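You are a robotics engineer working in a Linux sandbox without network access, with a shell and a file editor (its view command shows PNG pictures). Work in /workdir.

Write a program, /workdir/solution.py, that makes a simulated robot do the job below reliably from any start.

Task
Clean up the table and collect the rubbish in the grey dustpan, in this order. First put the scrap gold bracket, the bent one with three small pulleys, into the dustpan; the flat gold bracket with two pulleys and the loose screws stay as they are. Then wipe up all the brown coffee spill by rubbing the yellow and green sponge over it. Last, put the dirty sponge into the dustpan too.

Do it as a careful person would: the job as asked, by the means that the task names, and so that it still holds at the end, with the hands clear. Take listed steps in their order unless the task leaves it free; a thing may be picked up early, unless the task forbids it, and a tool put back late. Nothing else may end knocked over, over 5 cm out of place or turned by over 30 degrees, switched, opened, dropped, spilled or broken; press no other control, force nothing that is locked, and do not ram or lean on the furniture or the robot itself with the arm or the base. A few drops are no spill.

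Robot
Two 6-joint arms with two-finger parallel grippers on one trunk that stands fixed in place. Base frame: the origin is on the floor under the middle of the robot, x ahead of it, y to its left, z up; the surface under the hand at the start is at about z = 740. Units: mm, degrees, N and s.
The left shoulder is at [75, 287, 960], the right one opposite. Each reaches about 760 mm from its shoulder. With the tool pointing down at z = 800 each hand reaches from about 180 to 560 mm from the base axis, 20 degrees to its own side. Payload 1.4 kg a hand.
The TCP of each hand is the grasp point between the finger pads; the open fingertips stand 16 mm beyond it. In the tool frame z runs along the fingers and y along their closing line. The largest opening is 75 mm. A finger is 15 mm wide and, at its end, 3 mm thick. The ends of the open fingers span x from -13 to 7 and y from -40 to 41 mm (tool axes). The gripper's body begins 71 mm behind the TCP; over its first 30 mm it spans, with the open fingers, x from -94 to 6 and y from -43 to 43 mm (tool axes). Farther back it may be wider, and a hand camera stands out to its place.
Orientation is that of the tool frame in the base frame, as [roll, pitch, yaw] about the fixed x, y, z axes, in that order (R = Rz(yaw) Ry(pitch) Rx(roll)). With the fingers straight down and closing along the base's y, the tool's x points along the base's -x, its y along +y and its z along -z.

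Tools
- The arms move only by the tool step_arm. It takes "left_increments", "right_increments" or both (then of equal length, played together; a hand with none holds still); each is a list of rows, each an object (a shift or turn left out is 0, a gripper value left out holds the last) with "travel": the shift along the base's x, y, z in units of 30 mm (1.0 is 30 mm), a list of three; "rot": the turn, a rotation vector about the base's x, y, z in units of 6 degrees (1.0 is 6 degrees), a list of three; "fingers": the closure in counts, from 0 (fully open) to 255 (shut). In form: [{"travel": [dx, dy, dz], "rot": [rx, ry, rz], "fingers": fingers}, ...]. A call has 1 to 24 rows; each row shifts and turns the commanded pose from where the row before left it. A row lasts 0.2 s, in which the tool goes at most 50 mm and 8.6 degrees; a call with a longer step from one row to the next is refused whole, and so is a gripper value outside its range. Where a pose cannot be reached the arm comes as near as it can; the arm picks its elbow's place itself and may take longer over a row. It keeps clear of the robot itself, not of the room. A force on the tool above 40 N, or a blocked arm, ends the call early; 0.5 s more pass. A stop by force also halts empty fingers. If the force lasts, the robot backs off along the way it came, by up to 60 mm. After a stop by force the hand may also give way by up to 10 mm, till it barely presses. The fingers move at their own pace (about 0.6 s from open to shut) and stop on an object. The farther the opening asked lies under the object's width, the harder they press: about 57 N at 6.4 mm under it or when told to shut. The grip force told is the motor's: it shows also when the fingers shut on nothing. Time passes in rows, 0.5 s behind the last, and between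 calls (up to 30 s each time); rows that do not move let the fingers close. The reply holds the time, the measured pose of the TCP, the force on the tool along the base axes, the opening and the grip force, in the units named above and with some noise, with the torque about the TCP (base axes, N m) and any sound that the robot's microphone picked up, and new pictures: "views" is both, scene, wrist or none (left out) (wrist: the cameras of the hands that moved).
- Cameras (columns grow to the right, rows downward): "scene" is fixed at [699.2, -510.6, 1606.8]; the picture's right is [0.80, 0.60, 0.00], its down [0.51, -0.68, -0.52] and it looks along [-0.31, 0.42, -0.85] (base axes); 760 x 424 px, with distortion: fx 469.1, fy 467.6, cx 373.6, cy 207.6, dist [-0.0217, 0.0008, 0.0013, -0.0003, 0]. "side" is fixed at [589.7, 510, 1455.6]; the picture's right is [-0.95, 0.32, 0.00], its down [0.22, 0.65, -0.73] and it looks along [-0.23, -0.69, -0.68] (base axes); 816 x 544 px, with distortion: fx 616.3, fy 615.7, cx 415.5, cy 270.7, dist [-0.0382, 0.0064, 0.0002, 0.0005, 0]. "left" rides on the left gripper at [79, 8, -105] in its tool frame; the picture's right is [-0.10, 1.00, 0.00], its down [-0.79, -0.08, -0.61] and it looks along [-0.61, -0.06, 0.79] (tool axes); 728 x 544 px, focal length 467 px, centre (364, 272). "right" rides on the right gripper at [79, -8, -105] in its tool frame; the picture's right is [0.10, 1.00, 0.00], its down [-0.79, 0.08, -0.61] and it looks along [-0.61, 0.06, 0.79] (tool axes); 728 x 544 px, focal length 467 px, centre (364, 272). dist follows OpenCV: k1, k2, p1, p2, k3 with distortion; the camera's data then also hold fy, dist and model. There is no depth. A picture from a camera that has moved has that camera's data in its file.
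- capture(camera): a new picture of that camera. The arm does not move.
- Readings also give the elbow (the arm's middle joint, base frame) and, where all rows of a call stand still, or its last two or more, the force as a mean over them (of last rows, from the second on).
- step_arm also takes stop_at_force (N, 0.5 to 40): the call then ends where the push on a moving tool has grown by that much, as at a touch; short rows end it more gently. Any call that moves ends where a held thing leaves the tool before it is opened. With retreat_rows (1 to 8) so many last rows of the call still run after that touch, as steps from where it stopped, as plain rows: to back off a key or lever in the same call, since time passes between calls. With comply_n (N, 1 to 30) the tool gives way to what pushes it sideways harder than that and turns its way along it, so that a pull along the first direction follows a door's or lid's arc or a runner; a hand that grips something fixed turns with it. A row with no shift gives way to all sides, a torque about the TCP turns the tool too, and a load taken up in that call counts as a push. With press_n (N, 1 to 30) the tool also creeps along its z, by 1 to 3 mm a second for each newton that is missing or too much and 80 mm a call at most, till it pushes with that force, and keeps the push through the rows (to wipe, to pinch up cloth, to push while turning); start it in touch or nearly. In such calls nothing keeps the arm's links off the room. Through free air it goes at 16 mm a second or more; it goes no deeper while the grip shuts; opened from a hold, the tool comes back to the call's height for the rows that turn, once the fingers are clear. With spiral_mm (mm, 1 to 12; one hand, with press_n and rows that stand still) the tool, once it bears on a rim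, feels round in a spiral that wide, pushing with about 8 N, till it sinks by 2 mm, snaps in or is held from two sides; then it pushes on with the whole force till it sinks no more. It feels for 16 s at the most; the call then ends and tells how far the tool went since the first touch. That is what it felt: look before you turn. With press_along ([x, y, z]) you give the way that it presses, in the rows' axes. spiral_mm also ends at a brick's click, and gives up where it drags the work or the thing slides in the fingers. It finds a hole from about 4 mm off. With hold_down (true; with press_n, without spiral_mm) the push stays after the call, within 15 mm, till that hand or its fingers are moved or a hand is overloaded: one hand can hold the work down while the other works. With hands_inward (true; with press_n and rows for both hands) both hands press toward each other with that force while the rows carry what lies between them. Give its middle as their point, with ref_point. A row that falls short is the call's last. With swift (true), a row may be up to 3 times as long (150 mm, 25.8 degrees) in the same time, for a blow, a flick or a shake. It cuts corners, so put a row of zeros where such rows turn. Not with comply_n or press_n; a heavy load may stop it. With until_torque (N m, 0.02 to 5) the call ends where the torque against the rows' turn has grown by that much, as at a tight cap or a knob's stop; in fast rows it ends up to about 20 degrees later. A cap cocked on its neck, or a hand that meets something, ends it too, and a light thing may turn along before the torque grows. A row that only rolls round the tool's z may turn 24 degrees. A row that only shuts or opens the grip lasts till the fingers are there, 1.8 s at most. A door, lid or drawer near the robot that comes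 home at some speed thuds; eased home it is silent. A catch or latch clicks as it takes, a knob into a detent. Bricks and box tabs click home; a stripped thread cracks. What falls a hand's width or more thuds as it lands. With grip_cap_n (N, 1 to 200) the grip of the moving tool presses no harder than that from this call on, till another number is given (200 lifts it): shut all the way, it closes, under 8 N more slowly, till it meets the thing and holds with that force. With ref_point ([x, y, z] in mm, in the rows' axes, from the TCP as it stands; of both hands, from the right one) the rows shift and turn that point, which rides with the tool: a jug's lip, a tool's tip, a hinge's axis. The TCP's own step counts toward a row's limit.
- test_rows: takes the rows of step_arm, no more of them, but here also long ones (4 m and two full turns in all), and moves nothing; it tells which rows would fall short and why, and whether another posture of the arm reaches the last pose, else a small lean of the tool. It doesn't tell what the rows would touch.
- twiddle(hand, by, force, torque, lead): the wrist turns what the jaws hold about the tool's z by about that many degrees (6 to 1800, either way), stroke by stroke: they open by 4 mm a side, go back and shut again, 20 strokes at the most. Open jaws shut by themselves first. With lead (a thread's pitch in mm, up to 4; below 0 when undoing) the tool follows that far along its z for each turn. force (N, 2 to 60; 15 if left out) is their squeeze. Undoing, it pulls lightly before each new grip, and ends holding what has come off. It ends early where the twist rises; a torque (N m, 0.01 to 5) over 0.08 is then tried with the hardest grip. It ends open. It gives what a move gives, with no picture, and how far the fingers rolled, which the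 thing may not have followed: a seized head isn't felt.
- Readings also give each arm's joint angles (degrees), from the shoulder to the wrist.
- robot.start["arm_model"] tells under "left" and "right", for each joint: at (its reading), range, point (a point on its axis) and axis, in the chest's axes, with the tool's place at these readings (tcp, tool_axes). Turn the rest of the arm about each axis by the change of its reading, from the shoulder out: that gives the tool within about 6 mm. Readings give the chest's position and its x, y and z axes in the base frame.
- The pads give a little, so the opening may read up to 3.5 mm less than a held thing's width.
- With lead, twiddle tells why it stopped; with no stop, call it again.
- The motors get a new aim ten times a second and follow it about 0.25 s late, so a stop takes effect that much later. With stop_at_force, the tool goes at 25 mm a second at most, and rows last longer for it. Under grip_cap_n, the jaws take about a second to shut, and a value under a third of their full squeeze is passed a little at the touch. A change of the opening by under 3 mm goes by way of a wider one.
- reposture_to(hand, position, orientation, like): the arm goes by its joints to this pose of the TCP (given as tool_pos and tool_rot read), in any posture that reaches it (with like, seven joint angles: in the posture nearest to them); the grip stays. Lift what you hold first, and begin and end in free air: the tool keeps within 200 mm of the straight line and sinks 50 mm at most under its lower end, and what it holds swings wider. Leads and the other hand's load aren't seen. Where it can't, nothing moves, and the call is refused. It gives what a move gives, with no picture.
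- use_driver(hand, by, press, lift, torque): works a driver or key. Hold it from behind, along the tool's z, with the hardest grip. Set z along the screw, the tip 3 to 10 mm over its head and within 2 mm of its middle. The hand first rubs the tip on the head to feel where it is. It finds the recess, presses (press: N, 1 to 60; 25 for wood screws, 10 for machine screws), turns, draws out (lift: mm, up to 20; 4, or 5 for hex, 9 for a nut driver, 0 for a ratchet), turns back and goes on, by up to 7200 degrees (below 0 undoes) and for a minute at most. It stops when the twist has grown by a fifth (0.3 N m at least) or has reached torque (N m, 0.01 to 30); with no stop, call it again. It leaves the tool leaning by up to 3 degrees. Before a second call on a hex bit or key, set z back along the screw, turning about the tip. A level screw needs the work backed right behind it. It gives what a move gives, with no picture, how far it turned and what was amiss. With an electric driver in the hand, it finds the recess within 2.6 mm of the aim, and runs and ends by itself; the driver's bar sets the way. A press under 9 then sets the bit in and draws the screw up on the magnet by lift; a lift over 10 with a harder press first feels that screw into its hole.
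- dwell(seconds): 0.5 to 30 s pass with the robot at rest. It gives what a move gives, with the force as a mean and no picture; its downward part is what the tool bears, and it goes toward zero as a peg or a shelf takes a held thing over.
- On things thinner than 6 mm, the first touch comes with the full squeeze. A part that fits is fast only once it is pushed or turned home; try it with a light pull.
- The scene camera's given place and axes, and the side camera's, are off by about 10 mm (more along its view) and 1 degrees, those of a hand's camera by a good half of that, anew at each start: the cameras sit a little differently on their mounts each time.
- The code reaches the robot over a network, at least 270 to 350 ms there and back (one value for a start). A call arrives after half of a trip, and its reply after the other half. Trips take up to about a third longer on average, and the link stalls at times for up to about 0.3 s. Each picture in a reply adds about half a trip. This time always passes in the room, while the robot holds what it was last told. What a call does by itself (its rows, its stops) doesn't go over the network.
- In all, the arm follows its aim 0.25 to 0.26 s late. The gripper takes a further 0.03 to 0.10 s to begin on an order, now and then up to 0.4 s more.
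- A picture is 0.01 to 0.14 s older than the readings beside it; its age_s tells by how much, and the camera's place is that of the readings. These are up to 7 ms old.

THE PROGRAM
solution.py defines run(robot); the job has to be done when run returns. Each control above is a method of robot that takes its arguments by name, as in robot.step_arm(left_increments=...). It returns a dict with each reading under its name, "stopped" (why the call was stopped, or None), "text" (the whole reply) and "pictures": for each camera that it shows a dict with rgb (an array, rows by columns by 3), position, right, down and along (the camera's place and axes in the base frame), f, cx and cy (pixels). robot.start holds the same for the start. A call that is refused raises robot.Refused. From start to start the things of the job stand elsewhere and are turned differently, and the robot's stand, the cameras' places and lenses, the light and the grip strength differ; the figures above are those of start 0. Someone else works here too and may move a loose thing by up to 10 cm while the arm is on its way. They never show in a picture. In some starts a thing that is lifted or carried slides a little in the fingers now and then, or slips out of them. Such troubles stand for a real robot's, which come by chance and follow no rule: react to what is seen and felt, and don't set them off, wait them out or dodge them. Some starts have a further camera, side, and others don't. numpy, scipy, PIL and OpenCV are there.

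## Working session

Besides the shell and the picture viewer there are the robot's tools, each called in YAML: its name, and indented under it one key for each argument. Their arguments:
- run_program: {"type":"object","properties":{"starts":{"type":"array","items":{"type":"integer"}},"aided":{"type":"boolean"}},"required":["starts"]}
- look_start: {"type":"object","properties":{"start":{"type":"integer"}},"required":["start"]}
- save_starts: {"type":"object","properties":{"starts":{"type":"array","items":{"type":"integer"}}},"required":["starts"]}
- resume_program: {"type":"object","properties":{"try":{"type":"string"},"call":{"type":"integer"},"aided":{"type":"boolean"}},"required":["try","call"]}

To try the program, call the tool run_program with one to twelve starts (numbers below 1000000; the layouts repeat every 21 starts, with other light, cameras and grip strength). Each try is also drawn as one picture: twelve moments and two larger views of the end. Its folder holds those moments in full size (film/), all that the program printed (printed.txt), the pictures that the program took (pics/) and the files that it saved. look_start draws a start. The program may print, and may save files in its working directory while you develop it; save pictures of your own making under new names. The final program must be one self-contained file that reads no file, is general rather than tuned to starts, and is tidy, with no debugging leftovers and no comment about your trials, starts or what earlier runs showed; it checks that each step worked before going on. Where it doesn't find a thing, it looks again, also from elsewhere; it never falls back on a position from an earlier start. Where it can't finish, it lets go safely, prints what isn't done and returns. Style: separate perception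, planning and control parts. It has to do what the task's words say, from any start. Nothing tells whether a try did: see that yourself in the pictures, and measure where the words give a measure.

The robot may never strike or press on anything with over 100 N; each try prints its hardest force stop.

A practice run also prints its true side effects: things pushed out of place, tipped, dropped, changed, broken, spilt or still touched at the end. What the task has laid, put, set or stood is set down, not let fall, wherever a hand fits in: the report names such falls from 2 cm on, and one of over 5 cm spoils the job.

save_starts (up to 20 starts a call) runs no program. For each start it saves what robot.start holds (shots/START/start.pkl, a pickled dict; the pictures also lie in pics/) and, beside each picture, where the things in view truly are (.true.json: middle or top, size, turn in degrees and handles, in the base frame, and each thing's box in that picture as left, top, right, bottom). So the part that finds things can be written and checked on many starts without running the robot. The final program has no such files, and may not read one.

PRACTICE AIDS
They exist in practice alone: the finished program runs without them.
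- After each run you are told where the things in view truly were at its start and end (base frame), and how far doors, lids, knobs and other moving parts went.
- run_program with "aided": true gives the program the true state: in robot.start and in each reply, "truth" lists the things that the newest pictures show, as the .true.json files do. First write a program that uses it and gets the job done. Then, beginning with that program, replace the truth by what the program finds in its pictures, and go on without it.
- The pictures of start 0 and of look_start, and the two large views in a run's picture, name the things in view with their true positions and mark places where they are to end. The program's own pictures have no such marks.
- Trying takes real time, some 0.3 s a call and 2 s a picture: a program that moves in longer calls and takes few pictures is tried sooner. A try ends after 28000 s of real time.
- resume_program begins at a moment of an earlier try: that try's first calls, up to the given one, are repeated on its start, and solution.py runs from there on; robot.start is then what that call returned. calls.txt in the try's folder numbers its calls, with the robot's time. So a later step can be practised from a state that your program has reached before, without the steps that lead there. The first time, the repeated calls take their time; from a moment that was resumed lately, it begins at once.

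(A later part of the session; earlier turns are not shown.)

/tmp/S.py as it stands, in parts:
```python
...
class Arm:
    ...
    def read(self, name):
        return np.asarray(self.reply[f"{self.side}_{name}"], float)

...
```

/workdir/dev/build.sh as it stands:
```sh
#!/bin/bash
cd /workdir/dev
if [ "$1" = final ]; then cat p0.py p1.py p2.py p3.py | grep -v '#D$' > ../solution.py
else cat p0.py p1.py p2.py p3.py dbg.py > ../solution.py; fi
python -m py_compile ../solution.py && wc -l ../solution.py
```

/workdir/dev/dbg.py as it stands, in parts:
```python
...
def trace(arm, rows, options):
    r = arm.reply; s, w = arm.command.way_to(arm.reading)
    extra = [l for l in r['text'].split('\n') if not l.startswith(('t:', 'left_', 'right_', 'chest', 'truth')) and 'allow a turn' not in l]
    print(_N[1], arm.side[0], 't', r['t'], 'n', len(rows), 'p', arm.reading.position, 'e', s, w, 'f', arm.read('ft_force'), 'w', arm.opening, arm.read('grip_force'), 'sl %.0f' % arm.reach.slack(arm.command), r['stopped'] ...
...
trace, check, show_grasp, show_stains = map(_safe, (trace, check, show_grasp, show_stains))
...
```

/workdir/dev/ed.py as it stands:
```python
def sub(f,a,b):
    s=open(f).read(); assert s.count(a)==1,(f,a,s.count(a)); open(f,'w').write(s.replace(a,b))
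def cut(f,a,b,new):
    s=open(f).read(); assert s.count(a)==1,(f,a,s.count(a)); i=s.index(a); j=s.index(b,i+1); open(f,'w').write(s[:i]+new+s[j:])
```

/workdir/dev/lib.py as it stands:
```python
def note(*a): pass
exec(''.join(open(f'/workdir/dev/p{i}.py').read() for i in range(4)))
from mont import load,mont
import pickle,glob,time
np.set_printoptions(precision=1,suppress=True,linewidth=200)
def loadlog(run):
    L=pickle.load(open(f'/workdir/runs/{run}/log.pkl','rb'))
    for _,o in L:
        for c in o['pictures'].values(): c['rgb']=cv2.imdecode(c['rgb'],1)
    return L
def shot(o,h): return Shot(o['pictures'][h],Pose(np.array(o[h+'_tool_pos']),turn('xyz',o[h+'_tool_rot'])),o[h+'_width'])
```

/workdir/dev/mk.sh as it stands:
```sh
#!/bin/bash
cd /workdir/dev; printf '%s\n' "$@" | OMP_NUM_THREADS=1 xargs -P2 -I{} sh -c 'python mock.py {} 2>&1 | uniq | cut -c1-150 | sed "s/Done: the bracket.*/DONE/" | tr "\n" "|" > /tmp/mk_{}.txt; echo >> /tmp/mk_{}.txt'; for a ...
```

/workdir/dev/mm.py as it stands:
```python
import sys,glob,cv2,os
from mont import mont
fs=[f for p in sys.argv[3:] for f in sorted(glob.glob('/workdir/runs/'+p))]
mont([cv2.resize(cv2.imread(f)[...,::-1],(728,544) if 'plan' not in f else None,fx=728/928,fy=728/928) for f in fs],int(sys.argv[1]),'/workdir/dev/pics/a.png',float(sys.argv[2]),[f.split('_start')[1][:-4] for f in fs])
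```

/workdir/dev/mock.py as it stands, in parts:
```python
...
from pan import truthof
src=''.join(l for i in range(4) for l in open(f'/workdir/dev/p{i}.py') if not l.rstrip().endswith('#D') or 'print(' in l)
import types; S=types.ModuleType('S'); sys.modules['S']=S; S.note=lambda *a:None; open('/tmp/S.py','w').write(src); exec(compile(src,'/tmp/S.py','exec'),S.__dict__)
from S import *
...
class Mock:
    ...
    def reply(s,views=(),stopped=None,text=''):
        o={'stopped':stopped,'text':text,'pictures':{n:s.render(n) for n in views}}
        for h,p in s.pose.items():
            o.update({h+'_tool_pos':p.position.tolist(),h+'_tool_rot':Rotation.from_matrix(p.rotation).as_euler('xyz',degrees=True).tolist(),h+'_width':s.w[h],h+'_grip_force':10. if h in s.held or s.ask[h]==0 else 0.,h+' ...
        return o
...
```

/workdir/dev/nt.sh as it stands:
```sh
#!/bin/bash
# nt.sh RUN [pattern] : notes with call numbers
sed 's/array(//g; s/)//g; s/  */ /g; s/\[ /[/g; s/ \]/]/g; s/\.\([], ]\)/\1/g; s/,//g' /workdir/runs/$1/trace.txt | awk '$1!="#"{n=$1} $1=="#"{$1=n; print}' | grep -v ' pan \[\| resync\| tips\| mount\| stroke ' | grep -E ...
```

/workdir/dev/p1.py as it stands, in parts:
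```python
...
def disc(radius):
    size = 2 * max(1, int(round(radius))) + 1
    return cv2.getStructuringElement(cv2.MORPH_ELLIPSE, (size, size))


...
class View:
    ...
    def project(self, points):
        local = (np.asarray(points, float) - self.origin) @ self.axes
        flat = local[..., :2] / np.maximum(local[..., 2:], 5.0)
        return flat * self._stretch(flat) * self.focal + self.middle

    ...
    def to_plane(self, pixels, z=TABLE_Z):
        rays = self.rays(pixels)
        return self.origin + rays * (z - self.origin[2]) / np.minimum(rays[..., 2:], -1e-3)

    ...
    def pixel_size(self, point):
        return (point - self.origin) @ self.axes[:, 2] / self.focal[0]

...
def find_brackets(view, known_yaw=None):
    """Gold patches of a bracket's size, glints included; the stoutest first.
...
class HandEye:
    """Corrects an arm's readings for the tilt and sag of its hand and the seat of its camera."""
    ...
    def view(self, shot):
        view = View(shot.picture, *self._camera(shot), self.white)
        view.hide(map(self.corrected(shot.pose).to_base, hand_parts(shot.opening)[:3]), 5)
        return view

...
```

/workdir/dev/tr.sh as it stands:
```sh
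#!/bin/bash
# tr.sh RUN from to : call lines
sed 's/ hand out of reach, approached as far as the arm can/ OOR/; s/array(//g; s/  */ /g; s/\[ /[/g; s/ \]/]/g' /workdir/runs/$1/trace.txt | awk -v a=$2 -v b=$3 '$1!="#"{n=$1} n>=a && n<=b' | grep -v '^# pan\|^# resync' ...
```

```bash
cd /workdir/dev; python - <<'E'
from ed import *
sub('mock.py',"""src=''.join(l for i in range(4) for l in open(f'/workdir/dev/p{i}.py') if not l.rstrip().endswith('#D') or 'print(' in l)""","""src=open('/workdir/solution.py').read(); import tempfile; os.chdir(tempfile.mkdtemp(prefix='mock'))""")
sub('mock.py',"S.note=lambda *a:None; open('/tmp/S.py','w').write(src); exec(compile(src,'/tmp/S.py','exec'),S.__dict__)","exec(compile(src,'/workdir/solution.py','exec'),S.__dict__)")
sub('mock.py',"o={'stopped':stopped,","o={'t':0,'left_ft_force':[0,0,0],'right_ft_force':[0,0,0],'stopped':stopped,")
E
echo 'rm -rf /tmp/mock*' >> mk.sh; ./build.sh; ./mk.sh 1 4
```

```text
1537 ../solution.py
== 1|DONE|  calls 186 dirt 0 {'B': ([50., 53.]), 'S': ([ 43., -41.])} fall {'B': 5, 'S': 5} panhits 0 unused set() 14s|
== 4|DONE|  calls 185 dirt 0 {'B': ([ 42., -67.]), 'S': ([46., 21.])} fall {'B': 5, 'S': 5} panhits 0 unused set() 13s|
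```

run_program:
  starts: [43,44,46,47]

```text
start 43: the program ran to its end; ended at 298 s after 184 calls; force stops 0; side effects: none; picture: runs/015_start43/film.png
truly, at the start (base frame, mm): three pulley bracket middle [673.0, -182.0, 753.0], turned 127.0 degrees; dustpan middle [424.0, -361.0, 772.0], turned 92.0 degrees; sponge middle [360.0, 229.0, 756.0]; dial cord pulley middle [620.0, 122.0, 749.0], turned to -0.0 degrees (shut 0.0, open 360.0); two pulley bracket middle [630.0, 110.0, 746.0], turned -90.0 degrees
truly, at the end (base frame, mm): three pulley bracket middle [477.0, -318.0, 757.0], turned 121.0 degrees; dustpan middle [425.0, -361.0, 772.0], turned 92.0 degrees; sponge middle [386.0, -321.0, 760.0]; dial cord pulley middle [485.0, -316.0, 760.0], turned to -9.9 degrees (shut 0.0, open 360.0); dial cord pulley middle [486.0, -337.0, 748.0], turned to 1.1 degrees (shut 0.0, open 360.0); cross screwdriver middle [605.0, 360.0, 755.0], turned -82.0 degrees; sorting tray middle [628.0, -335.0, 750.0], turned -90.0 degrees; dial cord pulley middle [620.0, 122.0, 749.0], turned to -0.0 degrees (shut 0.0, open 360.0)
truly, parts that move: dial cord pulley turns from 0 (shut) to 360 (open) degrees: -0 at the start, -0 to -0 on the way, -0 at the end; dial cord pulley turns from 0 (shut) to 360 (open) degrees: -0 at the start, -0 to -0 on the way, -0 at the end; dial cord pulley turns from 0 (shut) to 360 (open) degrees: -0 at the start, -0 to -0 on the way, -0 at the end; dial cord pulley turns from 0 (shut) to 360 (open) degrees: -0 at the start, -0 to -0 on the way, -0 at the end; dial cord pulley turns from 0 (shut) to 360 (open) degrees: 0 at the start, 0 to 0 on the way, 0 at the end; dial cord pulley turns from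 0 (shut) to 360 (open) degrees: -0 at the start, -0 to -0 on the way, -0 at the end; dial cord pulley turns from 0 (shut) to 360 (open) degrees: -0 at the start, -0 to -0 on the way, -0 at the end; dial cord pulley turns from 0 (shut) to 360 (open) degrees: 0 at the start, 0 to 0 on the way, 0 at the end
Done: the bracket and the sponge lie in the dustpan and the coffee is wiped up.

start 44: the program ran to its end; ended at 319 s after 184 calls; force stops 0; side effects: none; picture: runs/015_start44/film.png
truly, at the start (base frame, mm): three pulley bracket middle [571.0, -28.0, 753.0], turned -148.0 degrees; dustpan middle [421.0, -310.0, 772.0], turned -91.0 degrees; sponge middle [461.0, 239.0, 756.0]; dial cord pulley middle [569.0, -19.0, 756.0], turned to -0.0 degrees (shut 0.0, open 360.0); dial cord pulley middle [576.0, -26.0, 747.0], turned to -0.0 degrees (shut 0.0, open 360.0); dial cord pulley middle [620.0, 122.0, 749.0], turned to -0.0 degrees (shut 0.0, open 360.0); dial cord pulley middle [590.0, -18.0, 744.0], turned to 0.0 degrees (shut 0.0, open 360.0); two pulley bracket middle [630.0, 110.0, 746.0], turned -90.0 degrees; 13 mm flat washer middle [623.0, 29.0, 740.0], turned -39.0 degrees; dial pointer carriage middle [638.0, 79.0, 747.0], turned -86.0 degrees; dial cord pulley middle [650.0, 101.0, 749.0], turned to -0.0 degrees (shut 0.0, open 360.0); 12.8 mm crowned washer middle [661.0, 48.0, 740.0], turned -73.0 degrees; snapped dial cord middle [647.0, -46.0, 751.0]; 12.8 mm crowned washer middle [664.0, -4.0, 740.0], turned -56.0 degrees
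truly, at the end (base frame, mm): three pulley bracket middle [358.0, -354.0, 757.0], turned -126.0 degrees; dustpan middle [421.0, -310.0, 772.0], turned -91.0 degrees; sponge middle [444.0, -359.0, 760.0]; dial cord pulley middle [353.0, -347.0, 760.0], turned to -29.3 degrees (shut 0.0, open 360.0); dial cord pulley middle [363.0, -350.0, 751.0], turned to 0.1 degrees (shut 0.0, open 360.0); dial cord pulley middle [372.0, -338.0, 748.0], turned to 0.7 degrees (shut 0.0, open 360.0); cross screwdriver middle [605.0, 360.0, 755.0], turned -82.0 degrees; parts scale tare button middle [414.0, 645.0, 759.0], slid to -0.0 (shut 0.0, open 2.0); sorting tray middle [628.0, -335.0, 750.0], turned -90.0 degrees
truly, parts that move: dial cord pulley turns from 0 (shut) to 360 (open) degrees: -0 at the start, -0 to -0 on the way, -0 at the end; dial cord pulley turns from 0 (shut) to 360 (open) degrees: -0 at the start, -0 to -0 on the way, -0 at the end; dial cord pulley turns from 0 (shut) to 360 (open) degrees: -0 at the start, -0 to -0 on the way, -0 at the end; dial cord pulley turns from 0 (shut) to 360 (open) degrees: 0 at the start, 0 to 0 on the way, 0 at the end; dial cord pulley turns from 0 (shut) to 360 (open) degrees: -0 at the start, -0 to -0 on the way, -0 at the end; dial cord pulley turns from 0 (shut) to 360 (open) degrees: -0 at the start, -0 to -0 on the way, -0 at the end; parts scale tare button slides from 0 (shut) to 2 (open) mm: -0 at the start, -0 to -0 on the way, -0 at the end; dial cord pulley turns from 0 (shut) to 360 (open) degrees: -28.1 at the start, -28.1 to -28.1 on the way, -28.1 at the end
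Done: the bracket and the sponge lie in the dustpan and the coffee is wiped up.

start 46: the program ran to its end; ended at 290 s after 174 calls; force stops 0; side effects: cord spring was pushed out of place; dial cord long was pushed out of place; picture: runs/015_start46/film.png
truly, at the start (base frame, mm): three pulley bracket middle [671.0, -167.0, 753.0], turned 95.0 degrees; dustpan middle [425.0, -386.0, 772.0], turned 91.0 degrees; sponge middle [406.0, 97.0, 756.0]; 5 mm pan head screw middle [592.0, -11.0, 742.0], turned 93.0 degrees; 7 mm pan head screw middle [592.0, -23.0, 742.0], turned -39.0 degrees; sorting tray middle [628.0, -385.0, 750.0], turned -90.0 degrees; 5 mm pan head screw middle [599.0, -10.0, 742.0], turned 68.0 degrees; 7 mm pan head screw middle [598.0, -22.0, 742.0], turned -36.0 degrees; 8 mm pan head screw middle [606.0, 3.0, 746.0], turned 52.0 degrees; snapped dial cord middle [647.0, -96.0, 751.0]; 12.2 mm crowned washer middle [607.0, 2.0, 743.0], turned -19.0 degrees; 5 mm pan head screw middle [620.0, -55.0, 742.0], turned 107.0 degrees; 5 mm pan head screw middle [603.0, -19.0, 742.0], turned 174.0 degrees; 7 mm pan head screw middle [604.0, -14.0, 742.0], turned 114.0 degrees; 5 mm pan head screw middle [604.0, -26.0, 742.0], turned 119.0 degrees; split washer middle [629.0, -66.0, 740.0], turned -28.0 degrees
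truly, at the end (base frame, mm): three pulley bracket middle [483.0, -344.0, 757.0], turned 94.0 degrees; dustpan middle [426.0, -386.0, 772.0], turned 91.0 degrees; sponge middle [408.0, -346.0, 760.0]; dial cord pulley middle [491.0, -347.0, 760.0], turned to 72.6 degrees (shut 0.0, open 360.0); dial cord pulley middle [482.0, -366.0, 748.0], turned to -1076.5 degrees (shut 0.0, open 360.0); snapped dial cord middle [527.0, -279.0, 753.0]; dial cord spring middle [555.0, -275.0, 743.0], turned -54.0 degrees; snapped dial cord middle [572.0, -313.0, 756.0]; cross screwdriver middle [605.0, 310.0, 755.0], turned -82.0 degrees; sorting tray middle [628.0, -385.0, 750.0], turned -90.0 degrees; parts scale middle [500.0, 650.0, 749.0], turned -90.0 degrees
truly, parts that move: dial cord pulley turns from 0 (shut) to 360 (open) degrees: -0 at the start, -0 to -0 on the way, -0 at the end; dial cord pulley turns from 0 (shut) to 360 (open) degrees: -0 at the start, -0 to -0 on the way, -0 at the end; dial cord pulley turns from 0 (shut) to 360 (open) degrees: -0 at the start, -0 to -0 on the way, -0 at the end; dial cord pulley turns from 0 (shut) to 360 (open) degrees: 0 at the start, 0 to 0 on the way, 0 at the end; dial cord pulley turns from 0 (shut) to 360 (open) degrees: 0.3 at the start, 0.3 to 0.3 on the way, 0.3 at the end; dial cord pulley turns from 0 (shut) to 360 (open) degrees: -0.1 at the start, -0.1 to -0.1 on the way, -0.1 at the end; dial cord pulley turns from 0 (shut) to 360 (open) degrees: -589.6 at the start, -589.6 to -589.6 on the way, -589.6 at the end; dial cord pulley turns from 0 (shut) to 360 (open) degrees: 38.5 at the start, 38.5 to 38.5 on the way, 38.5 at the end
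TROUBLE the fingers missed the bracket
Done: the bracket and the sponge lie in the dustpan and the coffee is wiped up.

start 47: the program ran to its end; ended at 264 s after 154 calls; force stops 0; side effects: none; picture: runs/015_start47/film.png
truly, at the start (base frame, mm): three pulley bracket middle [639.0, -215.0, 753.0], turned 104.0 degrees; dustpan middle [395.0, -282.0, 772.0], turned -90.0 degrees; sponge middle [344.0, 88.0, 756.0]; snapped dial cord middle [597.0, -96.0, 751.0]; sorting tray middle [578.0, -385.0, 750.0], turned -90.0 degrees; dial cord pulley middle [648.0, -216.0, 756.0], turned to -0.0 degrees (shut 0.0, open 360.0); dial cord pulley middle [570.0, 72.0, 749.0], turned to -0.0 degrees (shut 0.0, open 360.0); dial cord pulley middle [643.0, -236.0, 744.0], turned to 0.0 degrees (shut 0.0, open 360.0); dial cord spring middle [614.0, -77.0, 742.0], turned -19.0 degrees; two pulley bracket middle [580.0, 60.0, 746.0], turned -90.0 degrees; 12.8 mm crowned washer middle [614.0, -54.0, 740.0], turned -56.0 degrees; dial pointer carriage middle [588.0, 29.0, 747.0], turned -86.0 degrees; snapped dial cord middle [650.0, -98.0, 748.0]; dial cord pulley middle [599.0, 51.0, 749.0], turned to -0.0 degrees (shut 0.0, open 360.0); 12.8 mm crowned washer middle [611.0, -2.0, 740.0], turned -73.0 degrees; 12.4 mm flat washer middle [633.0, -7.0, 740.0], turned -90.0 degrees
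truly, at the end (base frame, mm): three pulley bracket middle [337.0, -330.0, 757.0], turned -87.0 degrees; dustpan middle [395.0, -282.0, 772.0], turned -90.0 degrees; sponge middle [423.0, -326.0, 760.0]; dial cord pulley middle [329.0, -327.0, 760.0], turned to 0.8 degrees (shut 0.0, open 360.0); dial cord pulley middle [338.0, -324.0, 751.0], turned to -0.2 degrees (shut 0.0, open 360.0); dial cord pulley middle [338.0, -308.0, 748.0], turned to -5.0 degrees (shut 0.0, open 360.0); cross screwdriver middle [555.0, 310.0, 755.0], turned -82.0 degrees; parts scale tare button middle [364.0, 595.0, 759.0], slid to -0.0 (shut 0.0, open 2.0); sorting tray middle [578.0, -385.0, 750.0], turned -90.0 degrees; pliers middle [622.0, 353.0, 748.0], turned 105.0 degrees; parts scale middle [450.0, 650.0, 749.0], turned -90.0 degrees; receiver band knob middle [688.0, 296.0, 790.0], turned to 0.0 degrees (shut 0.0, open 120.0); dial cord pulley middle [570.0, 72.0, 749.0], turned to -0.0 degrees (shut 0.0, open 360.0); 6 mm pan head screw middle [596.0, -109.0, 742.0], turned -158.0 degrees; snapped dial cord middle [597.0, -96.0, 751.0]; 5 mm pan head screw middle [586.0, -87.0, 742.0], turned -81.0 degrees
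truly, parts that move: dial cord pulley turns from 0 (shut) to 360 (open) degrees: -0 at the start, -0 to -0 on the way, -0 at the end; dial cord pulley turns from 0 (shut) to 360 (open) degrees: -0 at the start, -0 to -0 on the way, -0 at the end; dial cord pulley turns from 0 (shut) to 360 (open) degrees: 0 at the start, 0 to 0 on the way, 0 at the end; dial cord pulley turns from 0 (shut) to 360 (open) degrees: -0 at the start, -0 to -0 on the way, -0 at the end; dial cord pulley turns from 0 (shut) to 360 (open) degrees: -0 at the start, -0 to -0 on the way, -0 at the end; parts scale tare button slides from 0 (shut) to 2 (open) mm: -0 at the start, -0 to -0 on the way, -0 at the end; receiver band knob turns from 0 (shut) to 120 (open) degrees: 0 at the start, 0 to 0 on the way, 0 at the end; dial cord pulley turns from 0 (shut) to 360 (open) degrees: -0 at the start, -0 to -0 on the way, -0 at the end
Done: the bracket and the sponge lie in the dustpan and the coffee is wiped up.
```

```bash
cd /workdir/dev; ./nt.sh 015_start46 '.' 220 | head -34; ls ../runs/015_start46 | tr '\n' ' '
```

```text
[485 tilt [-1.1 2.3 2] [-1 -2 0 1.8 1.5 0 -0.1 -0.3 0 -0.7 0.8 0 -0.4 0.8 0.7]
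[485 spill left [461.8 -40.4 740]
[509.6 tilt [-2.5 -1.8 2.1] [0.2 -0 0 -0.2 0.2 0 -0 -0.3 0 -0 0.1 0 -0.8 -0.6 0.7]
[509.6 spill right [458.7 -33.5 740]
22 pan ([421.7 -392.6 740] 91 0 True
22 bracket rough ([669.4 -164.8 753.5] -87 [54.7 28.1 27] True
27 bracket examine ([672.1 -169.3 753.5] -86 [58.3 33.5 27] True
27 plan right bracket cost 28.19 at [666.5 -168.8 757.6] posture [14.7 40.2 -13.5 -15.5] zxy [-5.7 0 -42] thing yaw -85.7 open 75.0 slack 31.11
32 bracket servo ([669.2 -166.5 753.5] -86 [49.5 43.6 27] True
32 offset [-3.1 0.3 0] [0.3 2.5 0] 0.0
41 touch -2.17 0.0
42 bracket servo ([667.7 -167.8 753.5] -86 [94.4 68.8 27] True
42 offset [-3 0.3 0] [-0.1 -1.4 -0] 0.0
46 TROUBLE the fingers missed the bracket
46 bracket rough ([662.8 -159.4 753.5] -89 [54.9 28.2 27] True
49 bracket examine ([665.7 -164.1 753.5] -85 [58.4 33.8 27] True
49 plan right bracket cost 31.19 at [660.1 -164.7 763.5] posture [11.3 36.7 2.4 -10.2] zxy [4.5 8 -36] thing yaw -85.45 open 75.0 slack 22.76
53 bracket servo ([665.1 -161.6 753.5] -85 [59.8 42.1 27] True
53 offset [-0.4 -0 0] [-0.2 2.6 0] 0.0
62 touch -0.73 0.0
63 bracket servo ([661.7 -159.4 753.5] -85 [64.1 53.8 27] True
63 offset [-3.4 -0.3 0] [-0.2 2.5 0] 0.0
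66 bracket held 0.32 w 35.7 None
66 plan right bracket cost 5.96 at [488.9 -347.7 761] posture [-9.1 37.8 5.6 -5.9] zxy [-10.3 8 -37.4] thing yaw -100.45 open 75.0 slack 179.47
68 bracket held 0.35 w 35.5 None
81 set down 0.4
89 bracket examine ([485.8 -345.5 753.5] -87 [57.1 30.7 27] True
89 sponge rough ([403.2 95.6 756] 172 True
93 sponge examine ([401.8 91.9 756] -8 True
97 sponge examine ([402.7 92.1 756] -7 True
97 plan right sponge cost 5.4 at [397.7 92.8 764.4] posture [50.2 9.9 -15.1 -56.2] zxy [-7.3 0 -18] thing yaw -7.34 open 75.0 slack 27.37
100 sponge servo ([403.4 96.1 756] -7 True
100 offset [0.2 -0 0] [0.5 4 0] -0.06
109 touch 2.25 -0.73
calls.txt d001_bracket_examine.jpg d002_plan.jpg d003_bracket_servo.jpg d004_bracket_servo.jpg d005_bracket_examine.jpg d006_plan.jpg d007_bracket_servo.jpg d008_bracket_servo.jpg d009_bracket_held.jpg d010_plan.jpg d011_bracket_held.jpg d012_bracket_examine.jpg d013_sponge_examine.jpg d014_sponge_examine.jpg d015_plan.jpg d016_sponge_servo.jpg d017_sponge_servo.jpg d018_sponge_held.jpg d019_sponge_held.jpg d020_plan.jpg d021_sponge_held.jpg d022_stains.jpg d023_plan.jpg d024_sponge_held.jpg d025_sponge_examine.jpg d026_final.jpg film film.png log.pkl pics printed.txt solution.py trace.txt 
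```

```bash
cd /workdir/dev; ./tr.sh 015_start46 40 47 200; python mm.py 3 0.75 '015_start46/d001*' '015_start46/d003*' '015_start46/d004*' '015_start46/d005*' '015_start46/d008*' '015_start46/d009*' '015_start46/d011*' '015_start46/d012*'
```

```text
40 r t 69.8 n 2 p [678.7 -165. 754.4] e [3.3 3.2 14.6] [0.1 -0.8 -0.] f [-10.3 -0.8 3.8] w 75.2 0.0 sl 16 
41 r t 70.8 n 1 p [678.6 -165.1 756.] e [10.5 2.4 8.1] [0.5 -2.2 0.] f [11.6 3.8 -1.] w 75.1 0.1 sl 23 
# touch -2.17 0.0
42 r t 71.8 n 1 p [678.4 -165.1 755.7] e [10.3 2.4 7.8] [0.4 -2.2 -0.] f [7.5 2.6 1.2] w 75.1 0.1 sl 23 
# check bracket servo ([667.7, -167.8, 753.5]), -86, [94.4, 68.8, 27.]), True)
# offset [-3. 0.3 0.] [-0.1 -1.4 -0.] 0.0
43 r t 74.4 n 4 p [679.8 -166.2 756.7] e [11.7 1.3 8.8] [-0. -3. -0.2] f [7.7 2.9 -1.2] w 37.5 0.1 sl 23 stopped in row 3 (right hand): the held thing left the tool; the commanded pose is now the meas
45 r t 77.5 n 4 p [679.5 -166.3 756.] e [-0.3 -0.1 -0.7] [0.1 0.1 0.1] f [0.3 0.3 -0.5] w 75.2 0.1 sl 22 
46 r t 79.7 n 7 p [624.4 -162.6 811.7] e [-0.7 -1.5 -8.] [-0.2 1.2 0.3] f [6.5 2.1 -1.] w 75.2 0.1 sl 68 
# TROUBLE the fingers missed the bracket
# check bracket rough ([662.8, -159.4, 753.5]), -89, [54.9, 28.2, 27.]), True)
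```

View /workdir/dev/pics/a.png

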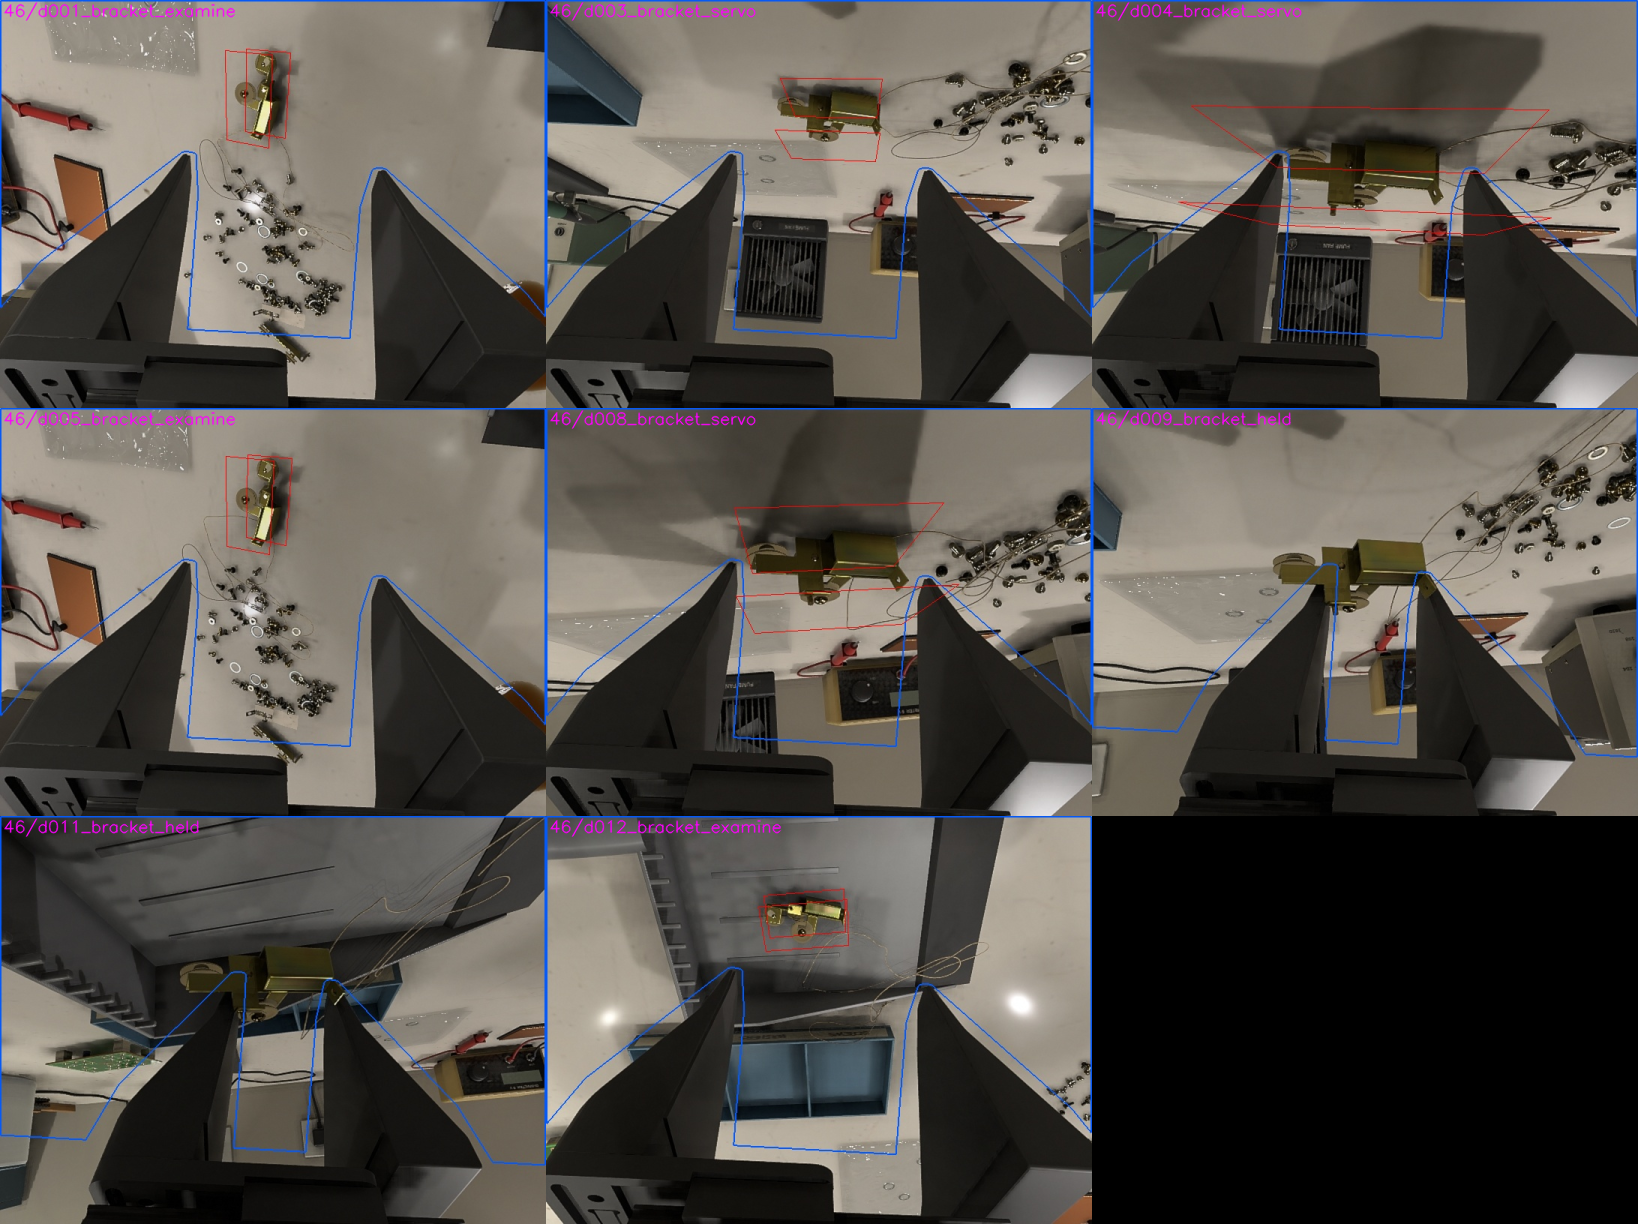

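```bash
cd /workdir/dev; cat > c1.py <<'E'
from lib import *
import sys,re
ims=[]
for run in sys.argv[1:]:
    L=loadlog(run)
    n=0
    for l in open(f'/workdir/runs/{run}/trace.txt'):
        if l[0].isdigit(): n=int(l.split()[0]); side=l.split()[1]
        if 'bracket examine' in l: break
    h='right' if side=='r' else 'left'
    o=[o for k,o in L if k==n-1][0]; s=shot(o,h); eye=HandEye(s); v=eye.view(s)
    b=min(find_brackets(v),key=lambda t:-t.size[1]); u=np.int32(v.project(b.centre)); 
    size=v.pixel_size(v.to_plane(v.middle*[1,.6]))
    rgb=np.float32(s.picture['rgb'])
    around=cv2.morphologyEx(v.light,cv2.MORPH_CLOSE,disc(3))
    r=1-v.light/around
    blue=v.light*np.exp(-v.warm)
    r2=1-blue/cv2.morphologyEx(blue,cv2.MORPH_CLOSE,disc(3))
    print(run,size,np.median(r),np.percentile(r[v.visible>0],[50,75,90]))
    sl=(slice(0,300),slice(max(0,u[0]-200),max(0,u[0]-200)+400))
    ims.append(np.hstack([np.uint8(rgb)[sl]]+[np.dstack([np.uint8(np.clip(255-x*1500,0,255))]*3)[sl] for x in (r,r2)]))
cv2.imwrite('pics/a.png',np.vstack(ims)[...,::-1])
E
python c1.py 015_start46 015_start43 015_start44 012_start0
```

```text
015_start46 0.5401973351918662 0.0009511709 [0. 0. 0.]
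015_start43 0.5530060847654679 0.0011712015 [0. 0. 0.]
015_start44 0.5824039995642656 0.00064489245 [0. 0. 0.]
012_start0 0.5610607367512289 0.00092956424 [0. 0. 0.]
```

View /workdir/dev/pics/a.png

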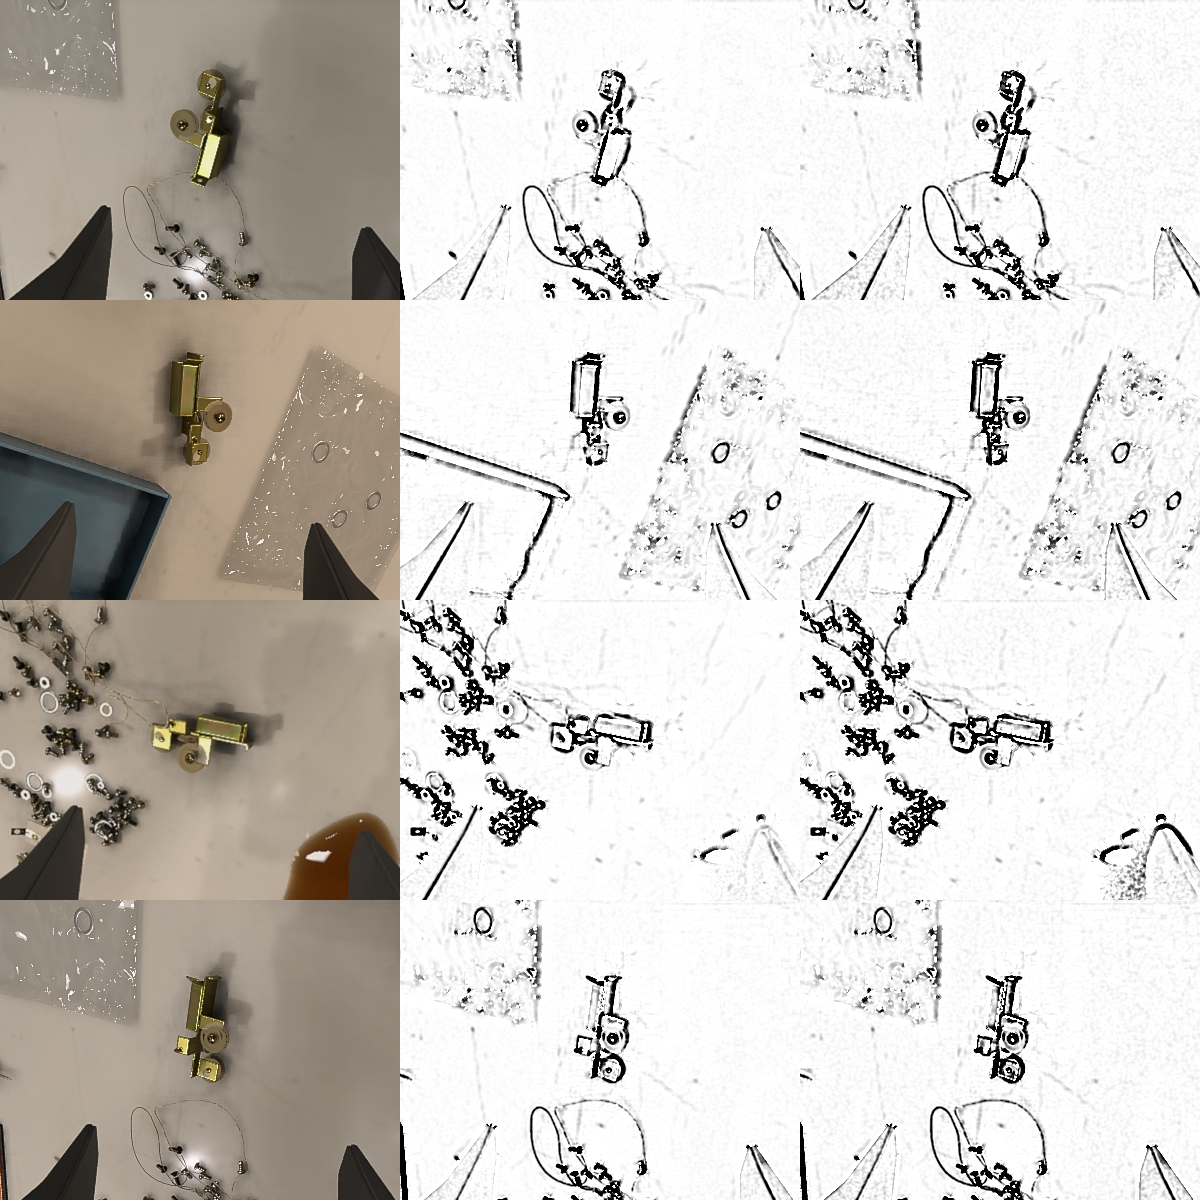

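```bash
cd /workdir/dev; cat t4.py | cut -c1-260; cat ed.py
```

```text
from lib import *
from pan import truthof
from base import Kin
class R: pass
for i in range(21):
    r=R(); r.start=load(i); J=Cleanup(r); t0=time.time()
    tp=truthof(i,'dustpan'); tb=truthof(i,'three pulley bracket'); ts=truthof(i,'sponge')
    J.pan=Dustpan(at_height(tp['centre'],740),tp['yaw'])
    c=r.start['pictures']['side']; v=View(c,c['position'],picture_axes(c)); sp=find_spills(v)[0]; so=find_sponges(v)[0]
    off=(sp.centre-[462,18,740]+25)%50-25; sp=Spill(sp.centre-off,sp.outline-off,True); so.centre=np.array(ts['centre'],float)
    J.spills={a:sp for a in J.arms}; J.dirt=sp.outline-sp.centre; L,Rr=J.arms
    b=Thing(np.array(tb['centre'],float),tb['yaw'],(56,29,27))
    out=[]
    def desc(a,g):
        if not g: return None
        k=Kin(r.start,a.side); q,e=k.ik(g.pose.position,g.pose.rotation)
        return a.side[0],round(float(g.cost),1),np.int32(np.rint(Rotation.from_matrix(g.pose.rotation @ FINGERS_DOWN).as_euler('ZXY', degrees=True)[1:])).tolist(),int(skew(Rotation.from_matrix(g.pose.rotation @ FINGERS_DOWN).as_euler('ZXY', degrees=True)[0],g.
    g=J.best_grasp(Rr,BRACKET,b,J.spots_in_pan); out.append(desc(Rr,g))
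    gl=J.best_grasp(L,SPONGE,so,J.wipes); out.append(desc(L,gl)); out.append(desc(Rr,J.best_grasp(Rr,SPONGE,so,J.wipes)))
    J.wiped=True
    if gl:
        s=J.spots_to_pass_on(L,gl)[0]; out.append(round(float(J.wipes(L,gl)[0].cost),1)); out.append(desc(Rr,J.best_grasp(Rr,SPONGE,s.thing,J.spots_in_pan)))
    lk=plan_look(Rr.reach,Rr.eye.mount,b.centre,250)
    print(i,*out,sp.centre[:2],round(time.time()-t0,1))
def sub(f,a,b):
    s=open(f).read(); assert s.count(a)==1,(f,a,s.count(a)); open(f,'w').write(s.replace(a,b))
def cut(f,a,b,new):
    s=open(f).read(); assert s.count(a)==1,(f,a,s.count(a)); i=s.index(a); j=s.index(b,i+1); open(f,'w').write(s[:i]+new+s[j:])
```

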